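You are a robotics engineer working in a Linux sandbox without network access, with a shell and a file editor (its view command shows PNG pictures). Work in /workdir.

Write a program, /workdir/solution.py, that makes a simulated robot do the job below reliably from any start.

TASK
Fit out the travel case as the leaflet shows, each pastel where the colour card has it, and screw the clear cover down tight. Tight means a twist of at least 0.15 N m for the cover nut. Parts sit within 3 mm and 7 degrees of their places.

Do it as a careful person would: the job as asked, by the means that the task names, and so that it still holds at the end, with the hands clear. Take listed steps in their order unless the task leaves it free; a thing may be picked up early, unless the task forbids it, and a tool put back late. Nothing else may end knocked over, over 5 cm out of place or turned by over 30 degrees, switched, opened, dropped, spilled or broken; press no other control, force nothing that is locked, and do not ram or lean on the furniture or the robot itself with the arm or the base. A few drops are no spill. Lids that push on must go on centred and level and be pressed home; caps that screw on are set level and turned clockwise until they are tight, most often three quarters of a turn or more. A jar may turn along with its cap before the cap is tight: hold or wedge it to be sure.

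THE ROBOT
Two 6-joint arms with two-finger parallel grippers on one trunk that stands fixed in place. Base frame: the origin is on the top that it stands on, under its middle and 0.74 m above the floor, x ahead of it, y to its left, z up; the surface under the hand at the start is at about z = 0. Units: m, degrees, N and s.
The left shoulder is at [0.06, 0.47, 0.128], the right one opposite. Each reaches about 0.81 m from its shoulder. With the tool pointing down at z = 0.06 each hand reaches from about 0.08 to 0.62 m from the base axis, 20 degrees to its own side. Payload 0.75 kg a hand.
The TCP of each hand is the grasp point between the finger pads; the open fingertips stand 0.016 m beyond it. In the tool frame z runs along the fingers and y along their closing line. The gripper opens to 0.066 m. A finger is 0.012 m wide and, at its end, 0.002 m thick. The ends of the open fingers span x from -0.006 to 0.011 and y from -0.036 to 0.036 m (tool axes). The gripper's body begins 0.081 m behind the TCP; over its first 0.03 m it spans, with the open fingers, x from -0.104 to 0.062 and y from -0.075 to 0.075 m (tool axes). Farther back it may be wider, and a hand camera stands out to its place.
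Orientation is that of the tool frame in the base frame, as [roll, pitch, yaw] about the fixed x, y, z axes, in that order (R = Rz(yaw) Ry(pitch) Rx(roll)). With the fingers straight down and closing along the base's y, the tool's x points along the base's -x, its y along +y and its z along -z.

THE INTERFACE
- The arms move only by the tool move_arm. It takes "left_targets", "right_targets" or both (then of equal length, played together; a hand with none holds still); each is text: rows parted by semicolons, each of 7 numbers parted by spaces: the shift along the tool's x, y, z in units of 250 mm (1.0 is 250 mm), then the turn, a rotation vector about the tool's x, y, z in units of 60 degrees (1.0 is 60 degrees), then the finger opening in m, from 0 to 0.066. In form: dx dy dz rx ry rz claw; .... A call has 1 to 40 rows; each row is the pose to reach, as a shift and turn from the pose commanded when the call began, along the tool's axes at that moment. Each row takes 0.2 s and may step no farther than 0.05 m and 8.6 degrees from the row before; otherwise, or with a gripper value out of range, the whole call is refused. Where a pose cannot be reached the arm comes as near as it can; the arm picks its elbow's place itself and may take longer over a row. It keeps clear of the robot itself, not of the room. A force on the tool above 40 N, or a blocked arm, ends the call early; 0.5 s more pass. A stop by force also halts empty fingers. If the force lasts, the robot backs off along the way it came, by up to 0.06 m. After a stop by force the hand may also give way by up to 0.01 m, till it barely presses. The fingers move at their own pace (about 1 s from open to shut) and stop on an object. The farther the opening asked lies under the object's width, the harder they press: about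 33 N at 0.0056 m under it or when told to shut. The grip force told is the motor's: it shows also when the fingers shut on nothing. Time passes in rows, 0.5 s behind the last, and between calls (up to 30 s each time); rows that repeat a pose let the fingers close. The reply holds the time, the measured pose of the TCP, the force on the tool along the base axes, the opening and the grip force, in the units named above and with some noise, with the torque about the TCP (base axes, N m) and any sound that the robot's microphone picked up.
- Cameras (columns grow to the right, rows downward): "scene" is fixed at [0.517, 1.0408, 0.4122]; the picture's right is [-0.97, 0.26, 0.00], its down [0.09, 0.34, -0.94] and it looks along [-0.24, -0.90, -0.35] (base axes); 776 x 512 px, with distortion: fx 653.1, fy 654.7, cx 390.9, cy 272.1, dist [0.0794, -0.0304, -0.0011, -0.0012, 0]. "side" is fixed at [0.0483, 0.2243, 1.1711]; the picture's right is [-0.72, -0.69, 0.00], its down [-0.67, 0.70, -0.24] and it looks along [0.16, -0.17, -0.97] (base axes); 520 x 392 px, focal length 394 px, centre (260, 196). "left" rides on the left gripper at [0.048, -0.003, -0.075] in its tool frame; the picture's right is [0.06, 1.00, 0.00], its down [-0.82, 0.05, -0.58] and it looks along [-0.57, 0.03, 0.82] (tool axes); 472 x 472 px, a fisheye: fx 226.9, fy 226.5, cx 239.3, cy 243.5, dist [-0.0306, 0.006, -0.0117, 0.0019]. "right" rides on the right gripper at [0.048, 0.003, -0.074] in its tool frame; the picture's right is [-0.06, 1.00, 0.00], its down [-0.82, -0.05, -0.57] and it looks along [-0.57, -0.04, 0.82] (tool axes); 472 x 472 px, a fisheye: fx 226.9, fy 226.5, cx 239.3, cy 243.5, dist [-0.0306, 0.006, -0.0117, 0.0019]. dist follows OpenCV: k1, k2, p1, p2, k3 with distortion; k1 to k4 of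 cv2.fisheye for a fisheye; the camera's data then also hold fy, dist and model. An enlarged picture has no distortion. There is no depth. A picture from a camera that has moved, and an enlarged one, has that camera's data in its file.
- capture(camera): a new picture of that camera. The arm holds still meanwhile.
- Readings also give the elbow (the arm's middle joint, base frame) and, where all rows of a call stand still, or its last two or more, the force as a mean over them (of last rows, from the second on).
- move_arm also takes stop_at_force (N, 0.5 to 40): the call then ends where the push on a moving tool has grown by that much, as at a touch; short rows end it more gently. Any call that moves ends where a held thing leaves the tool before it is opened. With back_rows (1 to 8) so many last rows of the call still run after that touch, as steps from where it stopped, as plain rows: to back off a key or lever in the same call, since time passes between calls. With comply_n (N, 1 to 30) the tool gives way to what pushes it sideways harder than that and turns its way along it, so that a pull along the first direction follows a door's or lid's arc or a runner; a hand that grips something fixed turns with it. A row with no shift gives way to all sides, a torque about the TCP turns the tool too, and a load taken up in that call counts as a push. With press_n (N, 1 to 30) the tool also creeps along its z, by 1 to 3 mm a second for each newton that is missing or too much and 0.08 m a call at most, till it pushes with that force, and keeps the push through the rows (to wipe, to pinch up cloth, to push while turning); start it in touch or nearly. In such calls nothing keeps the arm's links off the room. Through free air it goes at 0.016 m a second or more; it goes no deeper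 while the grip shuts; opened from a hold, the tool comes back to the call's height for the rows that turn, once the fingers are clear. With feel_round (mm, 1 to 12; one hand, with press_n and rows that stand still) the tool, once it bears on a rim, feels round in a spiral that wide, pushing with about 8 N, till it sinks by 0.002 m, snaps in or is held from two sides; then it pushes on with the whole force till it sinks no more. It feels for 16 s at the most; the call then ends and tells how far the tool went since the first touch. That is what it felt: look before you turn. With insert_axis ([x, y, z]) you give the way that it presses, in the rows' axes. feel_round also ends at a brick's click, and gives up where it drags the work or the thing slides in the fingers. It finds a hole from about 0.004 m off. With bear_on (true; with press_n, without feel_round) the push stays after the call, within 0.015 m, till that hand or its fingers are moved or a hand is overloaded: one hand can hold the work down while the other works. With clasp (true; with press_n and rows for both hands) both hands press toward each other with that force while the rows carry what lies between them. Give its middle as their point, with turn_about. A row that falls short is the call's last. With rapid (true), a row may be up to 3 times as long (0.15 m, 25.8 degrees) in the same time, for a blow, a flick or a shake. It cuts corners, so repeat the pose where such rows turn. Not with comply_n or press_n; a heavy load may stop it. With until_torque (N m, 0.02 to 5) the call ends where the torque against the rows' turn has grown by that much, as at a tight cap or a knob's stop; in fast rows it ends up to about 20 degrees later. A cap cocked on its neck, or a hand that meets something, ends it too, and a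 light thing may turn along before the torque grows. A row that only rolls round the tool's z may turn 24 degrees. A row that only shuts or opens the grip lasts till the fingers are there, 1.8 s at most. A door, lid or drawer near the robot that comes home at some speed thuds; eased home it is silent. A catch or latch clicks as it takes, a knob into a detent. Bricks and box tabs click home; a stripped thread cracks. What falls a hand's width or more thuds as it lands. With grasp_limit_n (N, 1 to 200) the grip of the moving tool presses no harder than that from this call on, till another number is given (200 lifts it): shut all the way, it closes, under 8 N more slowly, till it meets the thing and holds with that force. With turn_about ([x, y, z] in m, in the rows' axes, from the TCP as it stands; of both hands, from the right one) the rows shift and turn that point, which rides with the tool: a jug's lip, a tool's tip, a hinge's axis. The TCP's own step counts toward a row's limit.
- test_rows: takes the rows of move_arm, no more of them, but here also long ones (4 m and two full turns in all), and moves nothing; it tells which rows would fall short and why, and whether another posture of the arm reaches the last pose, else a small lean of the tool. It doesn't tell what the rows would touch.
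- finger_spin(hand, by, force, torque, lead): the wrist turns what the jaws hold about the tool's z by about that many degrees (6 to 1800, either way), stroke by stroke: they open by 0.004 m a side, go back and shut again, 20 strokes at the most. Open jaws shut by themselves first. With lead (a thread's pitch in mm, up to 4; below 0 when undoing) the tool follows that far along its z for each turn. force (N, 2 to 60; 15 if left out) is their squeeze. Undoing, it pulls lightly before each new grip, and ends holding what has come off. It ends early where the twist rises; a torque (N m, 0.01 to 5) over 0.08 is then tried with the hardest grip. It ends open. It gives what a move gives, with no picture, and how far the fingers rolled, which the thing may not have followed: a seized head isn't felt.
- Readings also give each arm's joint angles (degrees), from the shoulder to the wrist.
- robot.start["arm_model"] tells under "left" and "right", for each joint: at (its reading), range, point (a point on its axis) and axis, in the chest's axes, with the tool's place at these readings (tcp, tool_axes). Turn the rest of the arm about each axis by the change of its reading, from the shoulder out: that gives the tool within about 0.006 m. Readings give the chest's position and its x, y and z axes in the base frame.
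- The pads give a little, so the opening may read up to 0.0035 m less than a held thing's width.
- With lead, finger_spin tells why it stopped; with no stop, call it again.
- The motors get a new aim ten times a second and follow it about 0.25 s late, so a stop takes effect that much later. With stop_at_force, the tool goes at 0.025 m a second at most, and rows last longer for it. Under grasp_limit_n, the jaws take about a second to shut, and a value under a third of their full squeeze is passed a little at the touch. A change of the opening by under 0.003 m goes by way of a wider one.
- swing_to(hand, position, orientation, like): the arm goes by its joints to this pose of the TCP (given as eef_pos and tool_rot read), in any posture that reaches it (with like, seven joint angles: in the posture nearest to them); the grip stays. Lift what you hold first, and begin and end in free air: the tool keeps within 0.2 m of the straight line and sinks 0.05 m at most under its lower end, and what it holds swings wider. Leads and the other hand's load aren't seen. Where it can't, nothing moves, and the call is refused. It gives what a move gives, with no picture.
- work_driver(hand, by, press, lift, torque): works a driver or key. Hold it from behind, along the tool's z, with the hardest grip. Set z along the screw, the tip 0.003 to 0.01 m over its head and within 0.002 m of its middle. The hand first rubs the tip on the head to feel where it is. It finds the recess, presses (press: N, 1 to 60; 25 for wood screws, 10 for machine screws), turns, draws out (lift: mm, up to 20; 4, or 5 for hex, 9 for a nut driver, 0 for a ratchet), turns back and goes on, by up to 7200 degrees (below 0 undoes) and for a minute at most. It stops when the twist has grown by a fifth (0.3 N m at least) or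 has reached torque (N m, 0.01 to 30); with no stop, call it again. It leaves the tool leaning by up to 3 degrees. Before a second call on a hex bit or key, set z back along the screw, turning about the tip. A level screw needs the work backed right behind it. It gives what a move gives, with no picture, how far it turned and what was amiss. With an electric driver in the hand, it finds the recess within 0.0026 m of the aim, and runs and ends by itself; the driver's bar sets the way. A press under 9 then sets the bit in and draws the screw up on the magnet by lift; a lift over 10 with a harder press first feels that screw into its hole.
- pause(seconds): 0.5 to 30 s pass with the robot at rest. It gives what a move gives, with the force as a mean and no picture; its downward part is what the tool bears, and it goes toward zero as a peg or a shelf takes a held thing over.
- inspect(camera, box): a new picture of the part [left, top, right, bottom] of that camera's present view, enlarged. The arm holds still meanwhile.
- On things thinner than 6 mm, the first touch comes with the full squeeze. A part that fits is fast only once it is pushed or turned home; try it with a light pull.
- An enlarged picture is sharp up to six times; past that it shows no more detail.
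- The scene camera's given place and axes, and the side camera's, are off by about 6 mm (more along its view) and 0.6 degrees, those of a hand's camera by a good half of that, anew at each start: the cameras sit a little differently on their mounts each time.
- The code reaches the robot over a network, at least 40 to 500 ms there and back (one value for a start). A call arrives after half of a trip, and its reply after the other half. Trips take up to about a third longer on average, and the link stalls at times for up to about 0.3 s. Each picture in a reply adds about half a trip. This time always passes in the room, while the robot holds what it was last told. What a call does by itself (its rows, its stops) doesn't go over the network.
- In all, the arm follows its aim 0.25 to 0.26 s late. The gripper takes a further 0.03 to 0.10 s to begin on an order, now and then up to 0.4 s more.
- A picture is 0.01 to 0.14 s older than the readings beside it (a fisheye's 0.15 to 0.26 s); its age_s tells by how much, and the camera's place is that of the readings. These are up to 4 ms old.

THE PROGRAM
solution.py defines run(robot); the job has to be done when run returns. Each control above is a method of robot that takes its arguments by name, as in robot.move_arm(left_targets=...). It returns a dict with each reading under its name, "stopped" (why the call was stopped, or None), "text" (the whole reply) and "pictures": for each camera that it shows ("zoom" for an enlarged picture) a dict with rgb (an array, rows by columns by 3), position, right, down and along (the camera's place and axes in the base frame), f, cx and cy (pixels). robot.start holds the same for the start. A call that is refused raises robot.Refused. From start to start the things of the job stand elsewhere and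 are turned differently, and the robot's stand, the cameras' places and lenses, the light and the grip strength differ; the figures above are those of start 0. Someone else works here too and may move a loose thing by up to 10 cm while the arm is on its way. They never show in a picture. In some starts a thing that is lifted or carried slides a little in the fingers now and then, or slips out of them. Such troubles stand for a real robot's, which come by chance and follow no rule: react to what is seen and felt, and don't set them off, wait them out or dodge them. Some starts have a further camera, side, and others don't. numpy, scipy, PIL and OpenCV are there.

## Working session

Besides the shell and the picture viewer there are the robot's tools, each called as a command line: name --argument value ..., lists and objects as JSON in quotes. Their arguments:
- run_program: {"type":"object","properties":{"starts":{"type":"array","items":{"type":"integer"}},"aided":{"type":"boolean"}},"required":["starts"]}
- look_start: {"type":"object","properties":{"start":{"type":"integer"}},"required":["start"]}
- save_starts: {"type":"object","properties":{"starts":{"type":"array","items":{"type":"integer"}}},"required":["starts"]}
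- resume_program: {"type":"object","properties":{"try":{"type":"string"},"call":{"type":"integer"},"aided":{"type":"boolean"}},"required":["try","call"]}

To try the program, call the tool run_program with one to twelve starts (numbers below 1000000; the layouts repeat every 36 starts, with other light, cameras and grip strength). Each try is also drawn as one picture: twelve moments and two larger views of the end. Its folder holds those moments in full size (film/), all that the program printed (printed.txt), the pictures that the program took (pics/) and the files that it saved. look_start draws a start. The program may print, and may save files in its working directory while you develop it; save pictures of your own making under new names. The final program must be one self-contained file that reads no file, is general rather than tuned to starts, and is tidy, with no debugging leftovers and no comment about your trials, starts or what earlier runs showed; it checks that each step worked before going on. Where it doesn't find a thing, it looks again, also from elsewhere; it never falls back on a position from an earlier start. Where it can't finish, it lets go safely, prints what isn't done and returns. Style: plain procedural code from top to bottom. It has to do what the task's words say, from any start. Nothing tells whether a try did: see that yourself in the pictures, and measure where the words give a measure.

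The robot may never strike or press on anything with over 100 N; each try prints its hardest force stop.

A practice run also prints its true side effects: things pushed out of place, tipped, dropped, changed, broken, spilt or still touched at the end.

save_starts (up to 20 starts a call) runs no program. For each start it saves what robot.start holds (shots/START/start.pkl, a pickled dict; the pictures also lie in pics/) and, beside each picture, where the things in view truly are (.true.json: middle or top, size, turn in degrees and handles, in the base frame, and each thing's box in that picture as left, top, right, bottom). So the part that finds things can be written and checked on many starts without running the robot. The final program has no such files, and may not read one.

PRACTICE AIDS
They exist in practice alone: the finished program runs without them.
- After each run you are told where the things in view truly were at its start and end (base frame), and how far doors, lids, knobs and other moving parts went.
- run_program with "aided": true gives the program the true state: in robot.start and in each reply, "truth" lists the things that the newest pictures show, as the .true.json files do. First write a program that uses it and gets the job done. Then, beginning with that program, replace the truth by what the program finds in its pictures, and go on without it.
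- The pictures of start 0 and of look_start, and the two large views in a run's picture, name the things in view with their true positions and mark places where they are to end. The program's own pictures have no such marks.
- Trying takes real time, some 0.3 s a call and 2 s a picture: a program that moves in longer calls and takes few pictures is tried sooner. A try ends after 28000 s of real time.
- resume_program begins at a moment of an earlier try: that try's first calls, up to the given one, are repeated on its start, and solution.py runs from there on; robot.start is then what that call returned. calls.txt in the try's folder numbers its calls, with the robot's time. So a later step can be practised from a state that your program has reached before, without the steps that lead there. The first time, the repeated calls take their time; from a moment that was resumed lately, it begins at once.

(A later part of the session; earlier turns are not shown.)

run_program --starts '[45,47,55,56,57,58,59,61,65,66,69,71]' --aided false

```text
start 45: the program ran to its end; ended at 1565 s after 823 calls; force stops 0; side effects: none; picture: runs/035_start45/film.png
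truly, at the start (base frame, m): case divider middle [0.146, 0.1, 0.015], turned 0.0 degrees; case divider middle [0.18, 0.1, 0.015], turned 0.0 degrees; case divider middle [0.214, 0.1, 0.015], turned 0.0 degrees; yellow half stick middle [0.423, -0.38, 0.008], turned 153.0 degrees; orange half stick middle [0.271, -0.27, 0.012], turned 103.0 degrees; red half stick middle [0.258, -0.198, 0.012], turned -93.0 degrees; pink half stick middle [0.069, -0.11, 0.008], turned -139.0 degrees; purple half stick middle [0.36, -0.238, 0.012], turned -104.0 degrees; blue half stick middle [0.047, -0.23, 0.008], turned 40.0 degrees; teal half stick middle [0.353, -0.408, 0.008], turned -80.0 degrees; green half stick middle [0.164, -0.068, 0.008], turned -170.0 degrees; brown half stick middle [0.37, -0.142, 0.012], turned -71.0 degrees; white half stick middle [0.282, -0.406, 0.008], turned 25.0 degrees; grey half stick middle [0.464, -0.099, 0.008], turned 12.0 degrees; black half stick middle [0.447, -0.19, 0.008], turned 20.0 degrees; clear case cover middle [0.32, 0.363, 0.011], turned -172.0 degrees
truly, at the end (base frame, m): case divider middle [0.334, 0.033, 0.018], turned 90.0 degrees; case divider middle [0.335, 0.099, 0.018], turned 90.0 degrees; case divider middle [0.334, 0.165, 0.018], turned 90.0 degrees; yellow half stick middle [0.368, 0.197, 0.018], turned 90.0 degrees; orange half stick middle [0.335, 0.198, 0.018], turned 90.0 degrees; red half stick middle [0.301, 0.199, 0.018], turned -91.0 degrees; pink half stick middle [0.368, 0.133, 0.018], turned -90.0 degrees; purple half stick middle [0.335, 0.133, 0.018], turned 89.0 degrees; blue half stick middle [0.301, 0.133, 0.018], turned -90.0 degrees; teal half stick middle [0.368, 0.067, 0.018], turned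 90.0 degrees; green half stick middle [0.334, 0.066, 0.018], turned 90.0 degrees; brown half stick middle [0.301, 0.067, 0.018], turned -90.0 degrees; white half stick middle [0.367, 0.0, 0.018], turned 89.0 degrees; grey half stick middle [0.334, 0.0, 0.018], turned 89.0 degrees; black half stick middle [0.3, 0.0, 0.018], turned 90.0 degrees; clear case cover middle [0.335, 0.098, 0.041], turned -90.0 degrees

start 47: the program ran to its end; ended at 1685 s after 998 calls; force stops 0; side effects: none; picture: runs/035_start47/film.png
truly, at the start (base frame, m): case divider middle [0.196, 0.15, 0.015], turned 0.0 degrees; case divider middle [0.23, 0.15, 0.015], turned 0.0 degrees; case divider middle [0.264, 0.15, 0.015], turned 0.0 degrees; yellow half stick middle [0.245, -0.32, 0.008], turned 178.0 degrees; orange half stick middle [0.359, -0.073, 0.012], turned -123.0 degrees; red half stick middle [0.292, -0.125, 0.012], turned -74.0 degrees; pink half stick middle [0.154, -0.095, 0.008], turned 2.0 degrees; purple half stick middle [0.237, 0.0, 0.008], turned -134.0 degrees; blue half stick middle [0.515, -0.127, 0.008], turned 91.0 degrees; teal half stick middle [0.383, -0.163, 0.012], turned 176.0 degrees; green half stick middle [0.285, -0.19, 0.012], turned -111.0 degrees; brown half stick middle [0.499, -0.067, 0.008], turned -36.0 degrees; white half stick middle [0.52, 0.05, 0.008], turned -74.0 degrees; grey half stick middle [0.176, 0.013, 0.008], turned -60.0 degrees; black half stick middle [0.334, -0.332, 0.008], turned -129.0 degrees; clear case cover middle [0.302, 0.505, 0.011], turned -21.0 degrees
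truly, at the end (base frame, m): case divider middle [0.385, 0.084, 0.018], turned 90.0 degrees; case divider middle [0.385, 0.15, 0.018], turned 90.0 degrees; case divider middle [0.386, 0.216, 0.018], turned 90.0 degrees; yellow half stick middle [0.421, 0.248, 0.018], turned -90.0 degrees; orange half stick middle [0.386, 0.249, 0.018], turned -90.0 degrees; red half stick middle [0.351, 0.249, 0.018], turned 90.0 degrees; pink half stick middle [0.42, 0.183, 0.018], turned 90.0 degrees; purple half stick middle [0.386, 0.182, 0.018], turned -90.0 degrees; blue half stick middle [0.352, 0.182, 0.018], turned 90.0 degrees; teal half stick middle [0.419, 0.117, 0.018], turned -91.0 degrees; green half stick middle [0.385, 0.117, 0.018], turned -90.0 degrees; brown half stick middle [0.351, 0.117, 0.018], turned 89.0 degrees; white half stick middle [0.418, 0.052, 0.018], turned -90.0 degrees; grey half stick middle [0.385, 0.05, 0.018], turned -90.0 degrees; black half stick middle [0.35, 0.052, 0.018], turned -90.0 degrees; clear case cover middle [0.386, 0.15, 0.041], turned -90.0 degrees
Stopped: the nut is nowhere in sight. Not done: nut 2.

start 55: the program ran to its end; ended at 923 s after 555 calls; force stops 0; side effects: none; picture: runs/035_start55/film.png
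truly, at the start (base frame, m): case divider middle [0.146, 0.1, 0.015], turned 0.0 degrees; case divider middle [0.18, 0.1, 0.015], turned 0.0 degrees; case divider middle [0.214, 0.1, 0.015], turned 0.0 degrees; yellow half stick middle [0.469, -0.002, 0.008], turned 115.0 degrees; orange half stick middle [0.287, -0.12, 0.012], turned 48.0 degrees; red half stick middle [0.079, 0.07, 0.008], turned -178.0 degrees; pink half stick middle [0.128, -0.084, 0.008], turned 96.0 degrees; purple half stick middle [0.051, -0.136, 0.008], turned -9.0 degrees; blue half stick middle [0.453, -0.098, 0.008], turned 161.0 degrees; teal half stick middle [0.47, -0.356, 0.008], turned -77.0 degrees; green half stick middle [0.278, -0.412, 0.008], turned 153.0 degrees; brown half stick middle [0.186, -0.013, 0.008], turned -53.0 degrees; white half stick middle [0.214, -0.151, 0.012], turned -150.0 degrees; grey half stick middle [0.453, -0.24, 0.008], turned 170.0 degrees; black half stick middle [0.346, -0.138, 0.012], turned 15.0 degrees; clear case cover middle [0.356, 0.457, 0.011], turned -93.0 degrees
truly, at the end (base frame, m): case divider middle [0.336, 0.033, 0.018], turned 90.0 degrees; case divider middle [0.337, 0.099, 0.018], turned 90.0 degrees; case divider middle [0.336, 0.165, 0.018], turned 90.0 degrees; yellow half stick middle [0.09, 0.125, 0.008], turned -180.0 degrees; orange half stick middle [0.336, 0.198, 0.018], turned 90.0 degrees; red half stick middle [0.303, 0.198, 0.018], turned -90.0 degrees; pink half stick middle [0.128, -0.084, 0.008], turned 96.0 degrees; purple half stick middle [0.051, -0.136, 0.008], turned -9.0 degrees; blue half stick middle [0.453, -0.098, 0.008], turned 161.0 degrees; teal half stick middle [0.47, -0.356, 0.008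], turned -77.0 degrees; green half stick middle [0.278, -0.412, 0.008], turned 153.0 degrees; brown half stick middle [0.186, -0.013, 0.008], turned -53.0 degrees; white half stick middle [0.214, -0.151, 0.012], turned -150.0 degrees; grey half stick middle [0.453, -0.24, 0.008], turned 170.0 degrees; black half stick middle [0.346, -0.138, 0.012], turned 15.0 degrees; clear case cover middle [0.356, 0.457, 0.011], turned -93.0 degrees
Stopped: the pastel is nowhere in sight. Not done: pastel 3 of bay 1, pastel 1 of bay 2, pastel 2 of bay 2, pastel 3 of bay 2, pastel 1 of bay 3, pastel 2 of bay 3, pastel 3 of bay 3, pastel 1 of bay 4, pastel 2 of bay 4, pastel 3 of bay 4, the cover, nut 1, nut 2.

start 56: the program ran to its end; ended at 2136 s after 1165 calls; force stops 0; side effects: none; picture: runs/035_start56/film.png
truly, at the start (base frame, m): case divider middle [0.196, 0.05, 0.015], turned 0.0 degrees; case divider middle [0.23, 0.05, 0.015], turned 0.0 degrees; case divider middle [0.264, 0.05, 0.015], turned 0.0 degrees; yellow half stick middle [0.269, -0.16, 0.012], turned 95.0 degrees; orange half stick middle [0.483, -0.272, 0.008], turned 115.0 degrees; red half stick middle [0.495, -0.344, 0.008], turned -149.0 degrees; pink half stick middle [0.496, -0.125, 0.008], turned -34.0 degrees; purple half stick middle [0.125, 0.038, 0.008], turned 85.0 degrees; blue half stick middle [0.556, -0.379, 0.008], turned -165.0 degrees; teal half stick middle [0.497, -0.184, 0.008], turned 145.0 degrees; green half stick middle [0.138, -0.247, 0.008], turned 94.0 degrees; brown half stick middle [0.22, -0.05, 0.008], turned -136.0 degrees; white half stick middle [0.506, -0.061, 0.008], turned -169.0 degrees; grey half stick middle [0.298, -0.466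, 0.008], turned 16.0 degrees; black half stick middle [0.402, -0.267, 0.012], turned -135.0 degrees; clear case cover middle [0.363, 0.428, 0.011], turned -118.0 degrees
truly, at the end (base frame, m): case divider middle [0.386, -0.015, 0.018], turned -90.0 degrees; case divider middle [0.386, 0.051, 0.018], turned 90.0 degrees; case divider middle [0.386, 0.117, 0.018], turned 90.0 degrees; yellow half stick middle [0.42, 0.149, 0.018], turned 90.0 degrees; orange half stick middle [0.387, 0.149, 0.018], turned 90.0 degrees; red half stick middle [0.352, 0.151, 0.018], turned 90.0 degrees; pink half stick middle [0.419, 0.085, 0.018], turned 90.0 degrees; purple half stick middle [0.385, 0.084, 0.018], turned 90.0 degrees; blue half stick middle [0.351, 0.085, 0.018], turned -90.0 degrees; teal half stick middle [0.42, 0.017, 0.018], turned -91.0 degrees; green half stick middle [0.385, 0.017, 0.018], turned 90.0 degrees; brown half stick middle [0.351, 0.017, 0.018], turned -90.0 degrees; white half stick middle [0.419, -0.047, 0.018], turned -91.0 degrees; grey half stick middle [0.386, -0.048, 0.018], turned 89.0 degrees; black half stick middle [0.351, -0.048, 0.018], turned -90.0 degrees; clear case cover middle [0.386, 0.051, 0.041], turned -91.0 degrees

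start 57: the program ran to its end; ended at 1906 s after 1012 calls; force stops 0; side effects: none; picture: runs/035_start57/film.png
truly, at the start (base frame, m): case divider middle [0.196, 0.1, 0.015], turned 0.0 degrees; case divider middle [0.23, 0.1, 0.015], turned 0.0 degrees; case divider middle [0.264, 0.1, 0.015], turned 0.0 degrees; yellow half stick middle [0.491, 0.132, 0.008], turned 99.0 degrees; orange half stick middle [0.317, -0.395, 0.008], turned -44.0 degrees; red half stick middle [0.139, 0.062, 0.008], turned 178.0 degrees; pink half stick middle [0.515, -0.309, 0.008], turned -163.0 degrees; purple half stick middle [0.494, -0.187, 0.008], turned -128.0 degrees; blue half stick middle [0.421, -0.374, 0.008], turned 161.0 degrees; teal half stick middle [0.322, -0.199, 0.012], turned 133.0 degrees; green half stick middle [0.174, -0.301, 0.008], turned 176.0 degrees; brown half stick middle [0.137, -0.113, 0.008], turned 32.0 degrees; white half stick middle [0.374, -0.273, 0.012], turned -145.0 degrees; grey half stick middle [0.522, 0.01, 0.008], turned -7.0 degrees; black half stick middle [0.165, -0.231, 0.008], turned -18.0 degrees; clear case cover middle [0.324, 0.407, 0.011], turned 11.0 degrees
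truly, at the end (base frame, m): case divider middle [0.384, 0.032, 0.018], turned 90.0 degrees; case divider middle [0.384, 0.098, 0.018], turned 90.0 degrees; case divider middle [0.384, 0.165, 0.018], turned 90.0 degrees; yellow half stick middle [0.419, 0.197, 0.018], turned 90.0 degrees; orange half stick middle [0.384, 0.197, 0.018], turned -90.0 degrees; red half stick middle [0.35, 0.198, 0.018], turned 90.0 degrees; pink half stick middle [0.418, 0.131, 0.018], turned -91.0 degrees; purple half stick middle [0.384, 0.131, 0.018], turned -90.0 degrees; blue half stick middle [0.35, 0.132, 0.018], turned 90.0 degrees; teal half stick middle [0.419, 0.066, 0.018], turned -91.0 degrees; green half stick middle [0.385, 0.066, 0.018], turned 90.0 degrees; brown half stick middle [0.35, 0.067, 0.018], turned 89.0 degrees; white half stick middle [0.418, -0.001, 0.018], turned -91.0 degrees; grey half stick middle [0.385, -0.001, 0.018], turned -89.0 degrees; black half stick middle [0.35, -0.001, 0.018], turned 90.0 degrees; clear case cover middle [0.385, 0.098, 0.041], turned 90.0 degrees

start 58: the program ran to its end; ended at 1583 s after 870 calls; force stops 0; side effects: none; picture: runs/035_start58/film.png
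truly, at the start (base frame, m): case divider middle [0.146, 0.15, 0.015], turned 0.0 degrees; case divider middle [0.18, 0.15, 0.015], turned 0.0 degrees; case divider middle [0.214, 0.15, 0.015], turned 0.0 degrees; yellow half stick middle [0.314, -0.089, 0.012], turned -94.0 degrees; orange half stick middle [0.449, -0.03, 0.008], turned 94.0 degrees; red half stick middle [0.469, 0.078, 0.008], turned -170.0 degrees; pink half stick middle [0.348, -0.346, 0.008], turned 127.0 degrees; purple half stick middle [0.144, 0.009, 0.008], turned -57.0 degrees; blue half stick middle [0.309, -0.148, 0.012], turned -128.0 degrees; teal half stick middle [0.202, -0.353, 0.008], turned 97.0 degrees; green half stick middle [0.156, -0.261, 0.008], turned 177.0 degrees; brown half stick middle [0.078, -0.136, 0.008], turned -56.0 degrees; white half stick middle [0.433, -0.266, 0.008], turned 108.0 degrees; grey half stick middle [0.077, 0.182, 0.008], turned -132.0 degrees; black half stick middle [0.367, -0.209, 0.012], turned 55.0 degrees; clear case cover middle [0.326, 0.531, 0.011], turned -87.0 degrees
truly, at the end (base frame, m): case divider middle [0.334, 0.084, 0.018], turned 90.0 degrees; case divider middle [0.335, 0.15, 0.018], turned 90.0 degrees; case divider middle [0.336, 0.216, 0.018], turned 90.0 degrees; yellow half stick middle [0.369, 0.25, 0.018], turned -91.0 degrees; orange half stick middle [0.336, 0.248, 0.018], turned -89.0 degrees; red half stick middle [0.302, 0.249, 0.018], turned -91.0 degrees; pink half stick middle [0.37, 0.182, 0.018], turned 89.0 degrees; purple half stick middle [0.335, 0.183, 0.018], turned -90.0 degrees; blue half stick middle [0.302, 0.183, 0.018], turned -90.0 degrees; teal half stick middle [0.368, 0.117, 0.018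], turned -90.0 degrees; green half stick middle [0.335, 0.118, 0.018], turned 90.0 degrees; brown half stick middle [0.301, 0.118, 0.018], turned -91.0 degrees; white half stick middle [0.368, 0.052, 0.018], turned 89.0 degrees; grey half stick middle [0.334, 0.051, 0.018], turned -90.0 degrees; black half stick middle [0.3, 0.051, 0.018], turned 89.0 degrees; clear case cover middle [0.335, 0.15, 0.041], turned -90.0 degrees

start 59: the program ran to its end; ended at 1905 s after 985 calls; force stops 0; side effects: none; picture: runs/035_start59/film.png
truly, at the start (base frame, m): case divider middle [0.196, 0.1, 0.015], turned 0.0 degrees; case divider middle [0.23, 0.1, 0.015], turned 0.0 degrees; case divider middle [0.264, 0.1, 0.015], turned 0.0 degrees; yellow half stick middle [0.242, -0.047, 0.008], turned -57.0 degrees; orange half stick middle [0.177, -0.324, 0.008], turned -142.0 degrees; red half stick middle [0.112, 0.015, 0.008], turned 20.0 degrees; pink half stick middle [0.509, -0.178, 0.008], turned 116.0 degrees; purple half stick middle [0.266, -0.395, 0.008], turned 127.0 degrees; blue half stick middle [0.349, -0.265, 0.012], turned -83.0 degrees; teal half stick middle [0.52, -0.29, 0.008], turned 46.0 degrees; green half stick middle [0.498, -0.076, 0.008], turned -59.0 degrees; brown half stick middle [0.111, -0.135, 0.008], turned -178.0 degrees; white half stick middle [0.338, -0.169, 0.012], turned -55.0 degrees; grey half stick middle [0.271, -0.207, 0.012], turned -113.0 degrees; black half stick middle [0.146, -0.238, 0.008], turned -170.0 degrees; clear case cover middle [0.368, 0.463, 0.011], turned -149.0 degrees
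truly, at the end (base frame, m): case divider middle [0.385, 0.035, 0.018], turned 90.0 degrees; case divider middle [0.386, 0.101, 0.018], turned 90.0 degrees; case divider middle [0.386, 0.167, 0.018], turned 90.0 degrees; yellow half stick middle [0.421, 0.199, 0.018], turned -90.0 degrees; orange half stick middle [0.387, 0.2, 0.018], turned -91.0 degrees; red half stick middle [0.352, 0.2, 0.018], turned -90.0 degrees; pink half stick middle [0.42, 0.133, 0.018], turned 90.0 degrees; purple half stick middle [0.386, 0.134, 0.018], turned 90.0 degrees; blue half stick middle [0.353, 0.133, 0.018], turned -90.0 degrees; teal half stick middle [0.421, 0.069, 0.018], turned 90.0 degrees; green half stick middle [0.386, 0.067, 0.018], turned -90.0 degrees; brown half stick middle [0.352, 0.069, 0.018], turned 89.0 degrees; white half stick middle [0.419, 0.001, 0.018], turned -90.0 degrees; grey half stick middle [0.386, 0.001, 0.018], turned -90.0 degrees; black half stick middle [0.352, 0.002, 0.018], turned -90.0 degrees; clear case cover middle [0.387, 0.1, 0.041], turned -90.0 degrees

start 61: the program ran to its end; ended at 2048 s after 1004 calls; force stops 0; side effects: none; picture: runs/035_start61/film.png
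truly, at the start (base frame, m): case divider middle [0.146, 0.15, 0.015], turned 0.0 degrees; case divider middle [0.18, 0.15, 0.015], turned 0.0 degrees; case divider middle [0.214, 0.15, 0.015], turned 0.0 degrees; yellow half stick middle [0.446, 0.106, 0.008], turned 70.0 degrees; orange half stick middle [0.081, -0.326, 0.008], turned -112.0 degrees; red half stick middle [0.238, -0.168, 0.012], turned 30.0 degrees; pink half stick middle [0.338, -0.344, 0.008], turned -81.0 degrees; purple half stick middle [0.431, -0.203, 0.008], turned 52.0 degrees; blue half stick middle [0.224, -0.257, 0.012], turned -77.0 degrees; teal half stick middle [0.344, -0.202, 0.012], turned -26.0 degrees; green half stick middle [0.318, -0.067, 0.012], turned 117.0 degrees; brown half stick middle [0.454, -0.042, 0.008], turned 139.0 degrees; white half stick middle [0.46, -0.296, 0.008], turned 131.0 degrees; grey half stick middle [0.182, 0.061, 0.008], turned -173.0 degrees; black half stick middle [0.125, -0.177, 0.008], turned -110.0 degrees; clear case cover middle [0.251, 0.533, 0.011], turned -67.0 degrees
truly, at the end (base frame, m): case divider middle [0.336, 0.083, 0.018], turned 90.0 degrees; case divider middle [0.336, 0.149, 0.018], turned 90.0 degrees; case divider middle [0.335, 0.215, 0.018], turned 90.0 degrees; yellow half stick middle [0.369, 0.248, 0.018], turned 90.0 degrees; orange half stick middle [0.335, 0.248, 0.018], turned -90.0 degrees; red half stick middle [0.301, 0.248, 0.018], turned 90.0 degrees; pink half stick middle [0.369, 0.182, 0.018], turned -89.0 degrees; purple half stick middle [0.335, 0.182, 0.018], turned 90.0 degrees; blue half stick middle [0.301, 0.181, 0.018], turned -89.0 degrees; teal half stick middle [0.369, 0.117, 0.018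], turned -90.0 degrees; green half stick middle [0.335, 0.117, 0.018], turned 90.0 degrees; brown half stick middle [0.302, 0.115, 0.018], turned -89.0 degrees; white half stick middle [0.37, 0.051, 0.018], turned -89.0 degrees; grey half stick middle [0.337, 0.049, 0.018], turned 90.0 degrees; black half stick middle [0.302, 0.049, 0.018], turned -90.0 degrees; clear case cover middle [0.335, 0.149, 0.041], turned -89.0 degrees

start 65: the program ran to its end; ended at 2361 s after 1274 calls; force stops 0; side effects: none; picture: runs/035_start65/film.png
truly, at the start (base frame, m): case divider middle [0.196, 0.1, 0.015], turned 0.0 degrees; case divider middle [0.23, 0.1, 0.015], turned 0.0 degrees; case divider middle [0.264, 0.1, 0.015], turned 0.0 degrees; yellow half stick middle [0.079, -0.091, 0.008], turned -54.0 degrees; orange half stick middle [0.396, -0.343, 0.008], turned -1.0 degrees; red half stick middle [0.415, -0.155, 0.012], turned 20.0 degrees; pink half stick middle [0.124, -0.272, 0.008], turned -116.0 degrees; purple half stick middle [0.335, -0.299, 0.012], turned -53.0 degrees; blue half stick middle [0.328, -0.436, 0.008], turned 113.0 degrees; teal half stick middle [0.191, -0.353, 0.008], turned -142.0 degrees; green half stick middle [0.225, -0.123, 0.008], turned 106.0 degrees; brown half stick middle [0.293, -0.106, 0.012], turned 32.0 degrees; white half stick middle [0.33, -0.209, 0.012], turned 42.0 degrees; grey half stick middle [0.501, -0.373, 0.008], turned -113.0 degrees; black half stick middle [0.507, -0.192, 0.008], turned -91.0 degrees; clear case cover middle [0.375, 0.459, 0.011], turned -122.0 degrees
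truly, at the end (base frame, m): case divider middle [0.385, 0.034, 0.018], turned 90.0 degrees; case divider middle [0.385, 0.1, 0.018], turned 90.0 degrees; case divider middle [0.386, 0.166, 0.018], turned 90.0 degrees; yellow half stick middle [0.42, 0.199, 0.018], turned -90.0 degrees; orange half stick middle [0.387, 0.199, 0.018], turned 90.0 degrees; red half stick middle [0.352, 0.2, 0.018], turned 90.0 degrees; pink half stick middle [0.419, 0.133, 0.018], turned -90.0 degrees; purple half stick middle [0.386, 0.132, 0.018], turned -91.0 degrees; blue half stick middle [0.352, 0.133, 0.018], turned 90.0 degrees; teal half stick middle [0.418, 0.068, 0.018], turned -90.0 degrees; green half stick middle [0.385, 0.066, 0.018], turned 90.0 degrees; brown half stick middle [0.352, 0.068, 0.018], turned 89.0 degrees; white half stick middle [0.419, 0.002, 0.018], turned 89.0 degrees; grey half stick middle [0.385, 0.0, 0.018], turned -91.0 degrees; black half stick middle [0.351, 0.001, 0.018], turned -91.0 degrees; clear case cover middle [0.386, 0.099, 0.041], turned -90.0 degrees

start 66: the program ran to its end; ended at 2191 s after 1007 calls; force stops 0; side effects: none; picture: runs/035_start66/film.png
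truly, at the start (base frame, m): case divider middle [0.196, 0.1, 0.015], turned 0.0 degrees; case divider middle [0.23, 0.1, 0.015], turned 0.0 degrees; case divider middle [0.264, 0.1, 0.015], turned 0.0 degrees; yellow half stick middle [0.118, -0.159, 0.008], turned -88.0 degrees; orange half stick middle [0.371, -0.389, 0.008], turned 109.0 degrees; red half stick middle [0.16, -0.051, 0.008], turned -98.0 degrees; pink half stick middle [0.387, -0.138, 0.012], turned -160.0 degrees; purple half stick middle [0.064, -0.089, 0.008], turned 173.0 degrees; blue half stick middle [0.51, -0.381, 0.008], turned -49.0 degrees; teal half stick middle [0.496, -0.145, 0.008], turned -106.0 degrees; green half stick middle [0.408, -0.222, 0.012], turned 82.0 degrees; brown half stick middle [0.168, -0.263, 0.008], turned 19.0 degrees; white half stick middle [0.505, 0.0, 0.008], turned 161.0 degrees; grey half stick middle [0.098, 0.066, 0.008], turned -143.0 degrees; black half stick middle [0.33, -0.246, 0.012], turned -162.0 degrees; clear case cover middle [0.297, 0.437, 0.011], turned 159.0 degrees
truly, at the end (base frame, m): case divider middle [0.386, 0.035, 0.018], turned 90.0 degrees; case divider middle [0.386, 0.101, 0.018], turned 90.0 degrees; case divider middle [0.386, 0.167, 0.018], turned 90.0 degrees; yellow half stick middle [0.421, 0.199, 0.018], turned -90.0 degrees; orange half stick middle [0.386, 0.2, 0.018], turned 90.0 degrees; red half stick middle [0.353, 0.199, 0.018], turned -90.0 degrees; pink half stick middle [0.42, 0.134, 0.018], turned -90.0 degrees; purple half stick middle [0.387, 0.133, 0.018], turned -89.0 degrees; blue half stick middle [0.352, 0.134, 0.018], turned -90.0 degrees; teal half stick middle [0.42, 0.068, 0.018], turned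 -90.0 degrees; green half stick middle [0.386, 0.068, 0.018], turned 90.0 degrees; brown half stick middle [0.353, 0.069, 0.018], turned 90.0 degrees; white half stick middle [0.421, 0.003, 0.018], turned 90.0 degrees; grey half stick middle [0.387, 0.002, 0.018], turned -90.0 degrees; black half stick middle [0.352, 0.003, 0.018], turned -90.0 degrees; clear case cover middle [0.386, 0.101, 0.041], turned 90.0 degrees

start 69: the program ran to its end; ended at 2168 s after 1063 calls; force stops 0; side effects: none; picture: runs/035_start69/film.png
truly, at the start (base frame, m): case divider middle [0.196, 0.1, 0.015], turned 0.0 degrees; case divider middle [0.23, 0.1, 0.015], turned 0.0 degrees; case divider middle [0.264, 0.1, 0.015], turned 0.0 degrees; yellow half stick middle [0.503, -0.091, 0.008], turned -7.0 degrees; orange half stick middle [0.49, -0.405, 0.008], turned -144.0 degrees; red half stick middle [0.504, -0.313, 0.008], turned -179.0 degrees; pink half stick middle [0.436, -0.081, 0.008], turned 180.0 degrees; purple half stick middle [0.126, -0.139, 0.008], turned 14.0 degrees; blue half stick middle [0.248, -0.37, 0.008], turned 18.0 degrees; teal half stick middle [0.051, -0.133, 0.008], turned 25.0 degrees; green half stick middle [0.411, -0.298, 0.012], turned 104.0 degrees; brown half stick middle [0.107, 0.03, 0.008], turned -87.0 degrees; white half stick middle [0.499, 0.123, 0.008], turned 84.0 degrees; grey half stick middle [0.303, -0.116, 0.012], turned 49.0 degrees; black half stick middle [0.322, -0.278, 0.012], turned -179.0 degrees; clear case cover middle [0.324, 0.432, 0.011], turned -159.0 degrees
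truly, at the end (base frame, m): case divider middle [0.385, 0.033, 0.018], turned 90.0 degrees; case divider middle [0.385, 0.099, 0.018], turned 90.0 degrees; case divider middle [0.385, 0.165, 0.018], turned 90.0 degrees; yellow half stick middle [0.42, 0.198, 0.018], turned 90.0 degrees; orange half stick middle [0.385, 0.198, 0.018], turned -90.0 degrees; red half stick middle [0.352, 0.199, 0.018], turned -90.0 degrees; pink half stick middle [0.419, 0.133, 0.018], turned -90.0 degrees; purple half stick middle [0.385, 0.132, 0.018], turned 90.0 degrees; blue half stick middle [0.351, 0.133, 0.018], turned 90.0 degrees; teal half stick middle [0.419, 0.065, 0.018], turned 90.0 degrees; green half stick middle [0.385, 0.066, 0.018], turned -90.0 degrees; brown half stick middle [0.351, 0.066, 0.018], turned -90.0 degrees; white half stick middle [0.419, 0.0, 0.018], turned 90.0 degrees; grey half stick middle [0.385, 0.0, 0.018], turned 89.0 degrees; black half stick middle [0.351, 0.001, 0.018], turned -90.0 degrees; clear case cover middle [0.386, 0.099, 0.041], turned -90.0 degrees

start 71: the program ran to its end; ended at 1885 s after 1058 calls; force stops 0; side effects: none; picture: runs/035_start71/film.png
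truly, at the start (base frame, m): case divider middle [0.196, 0.1, 0.015], turned 0.0 degrees; case divider middle [0.23, 0.1, 0.015], turned 0.0 degrees; case divider middle [0.264, 0.1, 0.015], turned 0.0 degrees; yellow half stick middle [0.304, -0.277, 0.012], turned -74.0 degrees; orange half stick middle [0.121, 0.036, 0.008], turned -4.0 degrees; red half stick middle [0.505, 0.004, 0.008], turned 67.0 degrees; pink half stick middle [0.558, -0.388, 0.008], turned -19.0 degrees; purple half stick middle [0.513, -0.135, 0.008], turned 69.0 degrees; blue half stick middle [0.503, -0.242, 0.008], turned -125.0 degrees; teal half stick middle [0.102, -0.107, 0.008], turned 178.0 degrees; green half stick middle [0.384, -0.412, 0.008], turned -174.0 degrees; brown half stick middle [0.224, -0.394, 0.008], turned 160.0 degrees; white half stick middle [0.357, -0.29, 0.012], turned -22.0 degrees; grey half stick middle [0.217, 0.193, 0.008], turned 13.0 degrees; black half stick middle [0.049, -0.223, 0.008], turned -147.0 degrees; clear case cover middle [0.339, 0.46, 0.011], turned -99.0 degrees
truly, at the end (base frame, m): case divider middle [0.385, 0.034, 0.018], turned 90.0 degrees; case divider middle [0.385, 0.1, 0.018], turned 90.0 degrees; case divider middle [0.385, 0.166, 0.018], turned 90.0 degrees; yellow half stick middle [0.421, 0.198, 0.018], turned -90.0 degrees; orange half stick middle [0.386, 0.2, 0.018], turned -91.0 degrees; red half stick middle [0.352, 0.199, 0.018], turned 90.0 degrees; pink half stick middle [0.42, 0.132, 0.018], turned -91.0 degrees; purple half stick middle [0.385, 0.132, 0.018], turned 90.0 degrees; blue half stick middle [0.352, 0.133, 0.018], turned -91.0 degrees; teal half stick middle [0.419, 0.066, 0.018], turned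 -90.0 degrees; green half stick middle [0.385, 0.067, 0.018], turned -90.0 degrees; brown half stick middle [0.351, 0.068, 0.018], turned 90.0 degrees; white half stick middle [0.418, 0.002, 0.018], turned 90.0 degrees; grey half stick middle [0.383, 0.002, 0.018], turned -91.0 degrees; black half stick middle [0.35, 0.002, 0.018], turned -91.0 degrees; clear case cover middle [0.385, 0.1, 0.041], turned -90.0 degrees
```

```bash
cd /workdir; for s in 47 55; do ls runs/035_start$s/pics/*.png | wc -l; awk '{print $2,$3,$4}' runs/035_start$s/calls.txt | tail -3; ls runs/035_start$s/pics/*.png | xargs -n1 basename | tail -135 | tr '\n' ' '; echo; done; tail -3 runs/035_start55/calls.txt | cut -c1-200; cat mont.py
```

```text
199
1680.1 s capture
1683.2 s move_arm
1685.1 s move_arm
129_zoom.png 130_zoom.png 149_left.png 152_left.png 155_left.png 167_left.png 169_right.png 170_zoom.png 171_zoom.png 190_left.png 193_left.png 196_left.png 208_left.png 220_left.png 223_left.png 226_right.png 239_right.png 250_left.png 262_left.png 275_left.png 277_left.png 280_right.png 292_right.png 302_left.png 314_left.png 328_left.png 331_left.png 334_right.png 347_right.png 357_left.png 370_left.png 383_left.png 386_left.png 388_left.png 399_left.png 415_left.png 417_left.png 419_left.png 432_left.png 446_left.png 448_left.png 452_right.png 462_right.png 483_right.png 486_right.png 488_right.png 500_right.png 510_left.png 523_left.png 539_left.png 541_left.png 544_right.png 556_right.png 566_left.png 579_left.png 593_left.png 595_left.png 598_right.png 611_right.png 627_right.png 630_right.png 633_left.png 646_left.png 660_left.png 662_left.png 664_left.png 679_left.png 681_left.png 683_left.png 685_left.png 687_left.png 689_left.png 691_left.png 693_left.png 695_right.png 697_right.png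 699_right.png 701_right.png 703_right.png 705_right.png 707_right.png 709_right.png 711_left.png 724_left.png 734_left.png 745_left.png 759_left.png 762_left.png 764_left.png 777_left.png 778_zoom.png 795_left.png 797_left.png 799_left.png 811_left.png 812_zoom.png 907_left.png 909_left.png 911_left.png 926_left.png 928_left.png 930_left.png 932_left.png 934_left.png 936_left.png 939_left.png 941_left.png 943_right.png 945_right.png 947_right.png 949_right.png 951_right.png 953_right.png 955_right.png 957_right.png 959_left.png 961_left.png 963_left.png 965_left.png 967_left.png 969_left.png 971_left.png 973_left.png 975_right.png 977_right.png 979_right.png 981_right.png 983_right.png 985_right.png 987_right.png 989_right.png 993_left.png 995_left.png 997_left.png 999_left.png 
179
913.5 s capture
920.5 s move_arm
922.5 s move_arm
197_left.png 200_left.png 203_left.png 216_left.png 218_right.png 219_zoom.png 220_zoom.png 238_left.png 242_left.png 244_left.png 256_left.png 270_left.png 272_left.png 275_right.png 288_right.png 299_left.png 312_left.png 326_left.png 328_left.png 331_right.png 344_right.png 358_left.png 362_left.png 364_left.png 366_left.png 368_left.png 371_left.png 373_left.png 375_left.png 377_left.png 379_right.png 381_right.png 383_right.png 385_right.png 387_right.png 389_right.png 391_right.png 393_right.png 396_left.png 398_left.png 400_left.png 402_left.png 404_left.png 406_left.png 408_left.png 410_left.png 412_right.png 414_right.png 416_right.png 418_right.png 420_right.png 423_right.png 425_right.png 427_right.png 431_left.png 433_left.png 435_left.png 437_left.png 439_left.png 441_left.png 443_left.png 446_left.png 448_right.png 450_right.png 452_right.png 454_right.png 456_right.png 458_right.png 460_right.png 462_right.png 465_left.png 470_left.png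 472_left.png 474_left.png 476_left.png 478_left.png 480_left.png 482_left.png 484_left.png 486_right.png 488_right.png 490_right.png 492_right.png 494_right.png 496_right.png 499_right.png 501_right.png 503_left.png 505_left.png 507_left.png 509_left.png 511_left.png 513_left.png 515_left.png 517_left.png 519_right.png 521_right.png 523_right.png 526_right.png 528_right.png 530_right.png 532_right.png 534_right.png 538_left.png 540_left.png 542_left.png 544_left.png 546_left.png 548_left.png 550_left.png 552_left.png 555_right.png 557_right.png 559_right.png 561_right.png 563_right.png 565_right.png 567_right.png 569_right.png 573_left.png 575_left.png 577_left.png 579_left.png 581_left.png 583_left.png 586_left.png 588_left.png 590_right.png 592_right.png 594_right.png 596_right.png 598_right.png 600_right.png 602_right.png 604_right.png 
553 913.5 s capture
554 920.5 s move_arm
555 922.5 s move_arm
import sys
from PIL import Image, ImageDraw
def mont(files,out,cols=3,scale=1,labels=None):
    ims=[Image.open(f).convert('RGB') if isinstance(f,str) else (Image.fromarray(f) if not isinstance(f,Image.Image) else f) for f in files]
    w=int(max(i.width for i in ims)*scale);h=int(max(i.height for i in ims)*scale)
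    rows=(len(ims)+cols-1)//cols
    M=Image.new('RGB',(w*cols,h*rows))
    for k,i in enumerate(ims):
        i=i.resize((int(i.width*scale),int(i.height*scale)),Image.LANCZOS)
        ImageDraw.Draw(i).text((2,2),str(labels[k]) if labels else (files[k][-40:] if isinstance(files[k],str) else str(k)),fill=(255,255,0))
        M.paste(i,((k%cols)*w,(k//cols)*h))
    M.save(out)
if __name__=='__main__':
    mont(sys.argv[4:],sys.argv[1],int(sys.argv[2]),float(sys.argv[3]))
```

```bash
cd /workdir/runs/035_start55/pics && python3 /workdir/mont.py /workdir/v/a.png 3 1 344_right.png 358_left.png 371_left.png 373_left.png 465_left.png 468_left.png 2>/dev/null || python3 /workdir/mont.py /workdir/v/a.png 3 1 344_right.png 358_left.png 371_left.png 373_left.png 465_left.png 368_left.png; cd ../../035_start47/pics; ls *.png | grep '^1...\_' | tr '\n' ' '; python3 /workdir/mont.py /workdir/v/b.png 3 1 909_left.png 911_left.png 926_left.png 928_left.png 930_left.png 932_left.png 934_left.png 936_left.png 939_left.png
```

```text
1001_left.png 1004_left.png 1006_left.png 1008_left.png 1010_right.png 1012_right.png 1014_right.png 1016_right.png 1018_right.png 1020_right.png 1022_right.png 1024_right.png 1028_left.png 1030_left.png 1032_left.png 1034_left.png 1036_left.png 1038_left.png 1040_left.png 1042_left.png 1044_right.png 1046_right.png 1048_right.png 1050_right.png 1052_right.png 1054_right.png 1056_right.png 1058_right.png grep: warning: stray \ before _
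```

View /workdir/v/a.png

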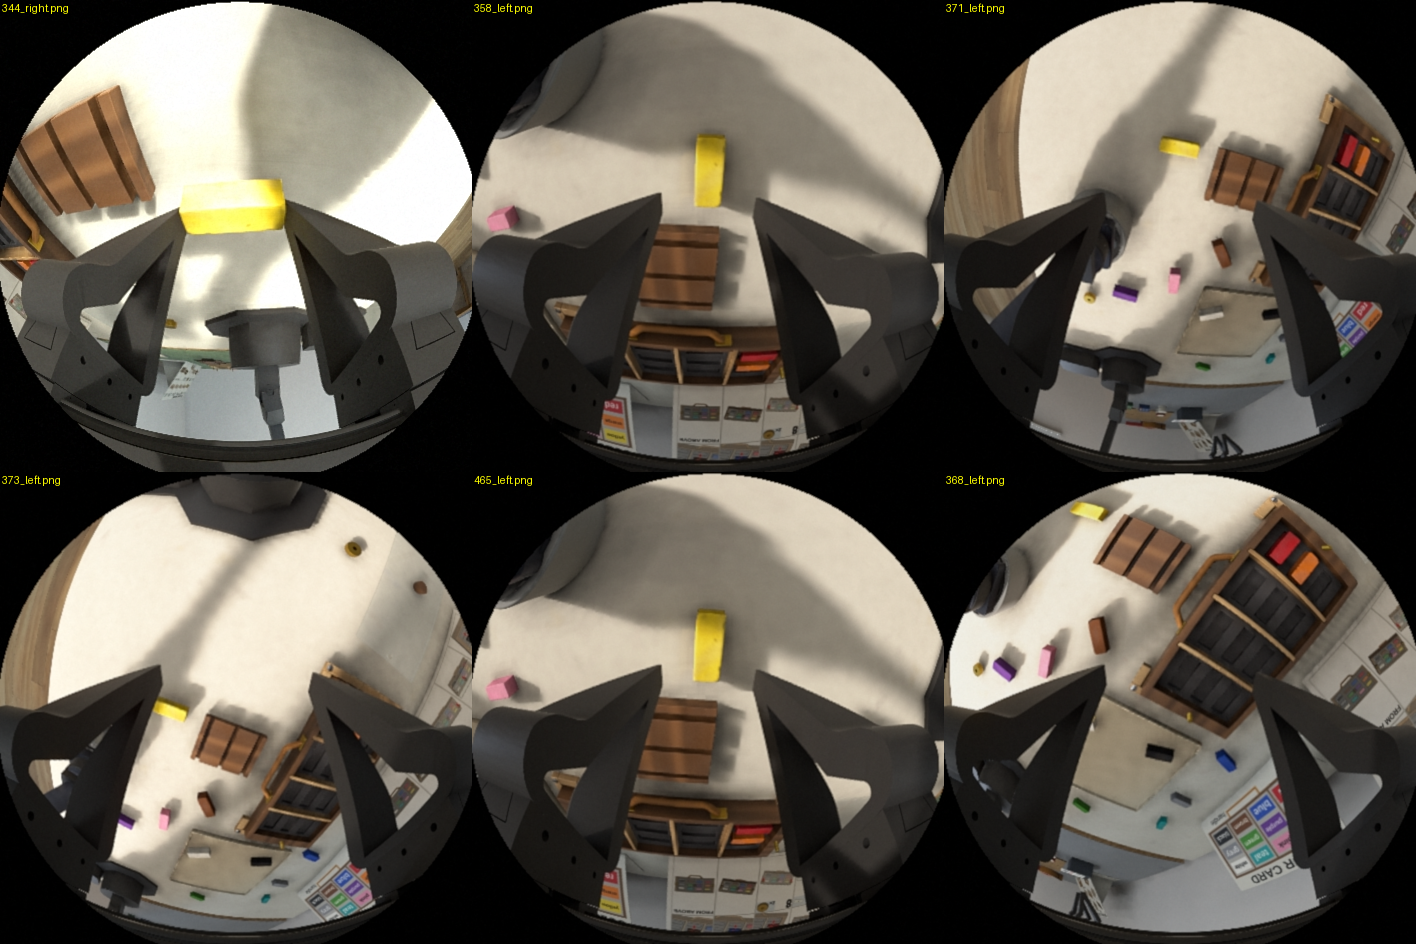

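View /workdir/v/b.png

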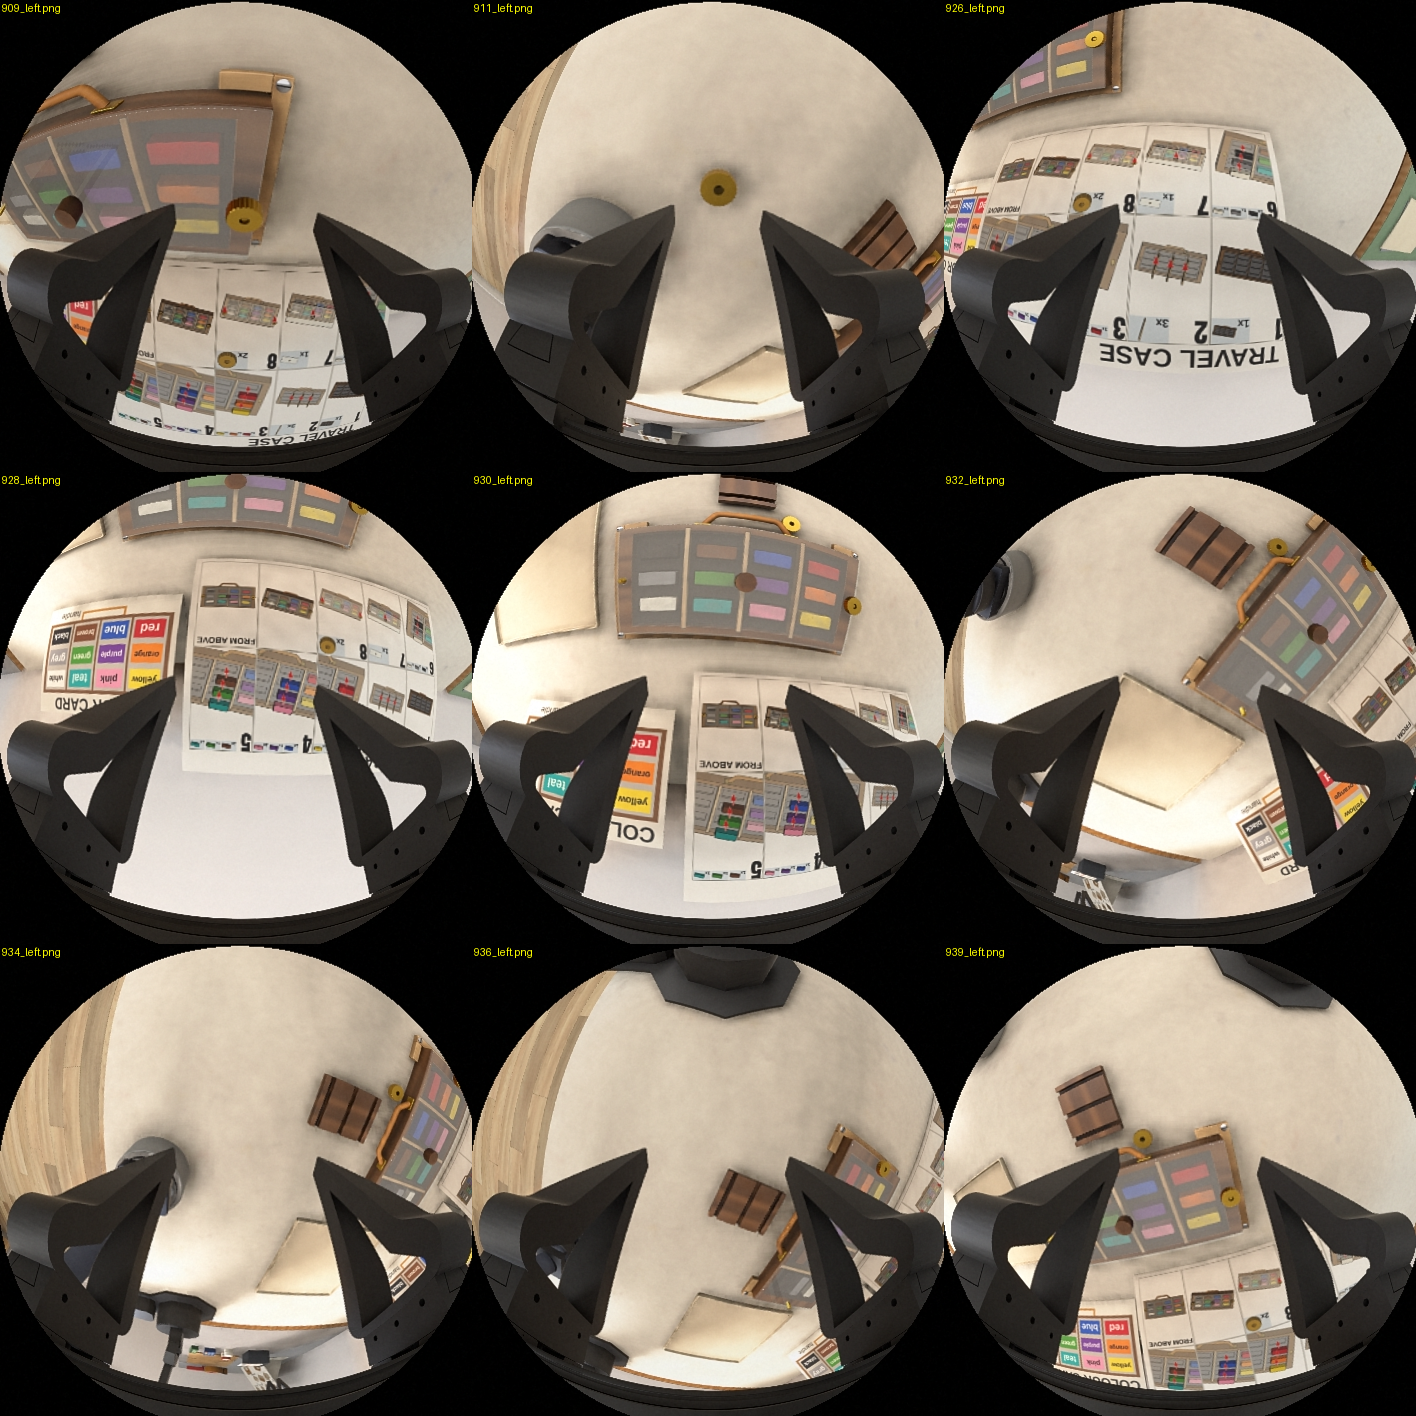

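save_starts --starts '[45,47,55,56,57,58,59,61,65,66,69,71]'

```text
shots/45: start.pkl, pics/000_scene.true.json, pics/000_right.true.json, pics/000_left.true.json, pics/000_side.true.json
shots/47: start.pkl, pics/000_scene.true.json, pics/000_right.true.json, pics/000_left.true.json, pics/000_side.true.json
shots/55: start.pkl, pics/000_scene.true.json, pics/000_right.true.json, pics/000_left.true.json, pics/000_side.true.json
shots/56: start.pkl, pics/000_scene.true.json, pics/000_right.true.json, pics/000_left.true.json, pics/000_side.true.json
shots/57: start.pkl, pics/000_scene.true.json, pics/000_right.true.json, pics/000_left.true.json, pics/000_side.true.json
shots/58: start.pkl, pics/000_scene.true.json, pics/000_right.true.json, pics/000_left.true.json, pics/000_side.true.json
shots/59: start.pkl, pics/000_scene.true.json, pics/000_right.true.json, pics/000_left.true.json, pics/000_side.true.json
shots/61: start.pkl, pics/000_scene.true.json, pics/000_right.true.json, pics/000_left.true.json, pics/000_side.true.json
shots/65: start.pkl, pics/000_scene.true.json, pics/000_right.true.json, pics/000_left.true.json, pics/000_side.true.json
shots/66: start.pkl, pics/000_scene.true.json, pics/000_right.true.json, pics/000_left.true.json, pics/000_side.true.json
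shots/69: start.pkl, pics/000_scene.true.json, pics/000_right.true.json, pics/000_left.true.json, pics/000_side.true.json
shots/71: start.pkl, pics/000_scene.true.json, pics/000_right.true.json, pics/000_left.true.json, pics/000_side.true.json
```

```bash
cd /workdir; cat runs/035_start47/pics/930_left.json; echo; for s in 45 47 55 56 57 58 59 61 65 66 69 71; do python3 - $s <<'E'
import sys,glob,os,itertools
s=sys.argv[1]
P=sorted((int(os.path.basename(f).split('_')[0]),f.split('_')[-1][0]) for f in glob.glob(f'runs/035_start{s}/pics/*.png'))[4:]
t=''.join(c for _,c in P).replace('l'*8+'r'*8,' [S] ')
print(s,t)
E
done
```

```text
{"position": [0.3848, 0.1124, 0.2954], "right": [-0.0686, 0.9973, -0.0263], "down": [0.7889, 0.0704, 0.6105], "along": [0.6107, 0.0211, -0.7916], "f": 226.9, "cx": 239.3, "cy": 243.5, "fy": 226.5, "dist": [-0.0306, 0.006, -0.0117, 0.0019], "model": "fisheye", "age_s": 0.198}
45  [S] lllrrrllrzzllllrzzllllrzzllrrllllrrllllrrllllrrrrrrrrllllrrrrllllrrrrrrrrrrrrrrrrllzllllzllrrzrrzrr
47  [S] lllrrrllrzzllllrzzllllrzzllllllrrllllrrllllrrllllllllllllrrrrrrllllrrllllrrrrlllll [S] llllllllzllllzlll [S]  [S]  [S]  [S] 
55  [S] lllrrrllrzzlllrzzllllrzzllllrzzllllllrrllllrrl [S]  [S]  [S] l [S]  [S]  [S]  [S] 
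56  [S] lllrrrllrzzllllrzzllrrlzzrrrrl [S] rrllllrrr [S] rrr [S] rrr [S] rrr [S] rrllllllllrrrrllllrrrrrrrrrrrrrrrrrrrrrrrrrrrrrllzllllzllllzrrzrr
57  [S] lllrrrllrzzlrzzllllrzzllllrzzllllllrrllllllllrrllllrrllllrrllllrrrrrrrrrrrrrrrrlllll [S] llllrrrrllzllllzllrrzrrzrr
58  [S] lllrrrllrzzllllrzzllllrzzllllllllllllllrrllllllllrrllllrrrrrrrrrrrrrrrrllllrrrrllzllllzllllzll
59  [S] lllrrrllrzzlllrzzllllrzzllllrzzllllllrrllllllllrrllllrrllllrrllllrrrrrrrrrrrrrrrrrrrrrrrrllzllllzllllzrrzrr
61  [S] lllrrrllrzzlrzzlrzzllllrzzllllrzzllrrllllrrl [S] llllllllllrrllllrrllllrrllll [S] llllrrrrllzllllzllllzll
65  [S] lllrrrllrzzllllrzzllllrzzllrrl [S] llllrrlllllllll [S] llllrrllllrrllllrrllllrrrrllllrrllllrrrrrrrrrrrrllzllllzllrrzrrzrr
66  [S] lllrrrllrzzllllrzzlllrzzllllrzzllllllrrllllllllrrllllllllrrllllrrrrrrrrrrrrrrrrllllllllllzllllzllllzrrzrr
69  [S] lllrrrllrzzllllrzzllllrzzlllrzzllr [S] rrllllrrllllrrllllrrllllrrllllr [S] rrllllllllrrrrllllrrrrrrrrllllllzllllzllrrzrr
71  [S] lllrrrllrzzllllrzzllllrzzllrrlllll [S] llllrrllllrrllllrrllllrrllllrrrrrrrrllllrrrrllllrrrrllzllllzllrrzrr
```

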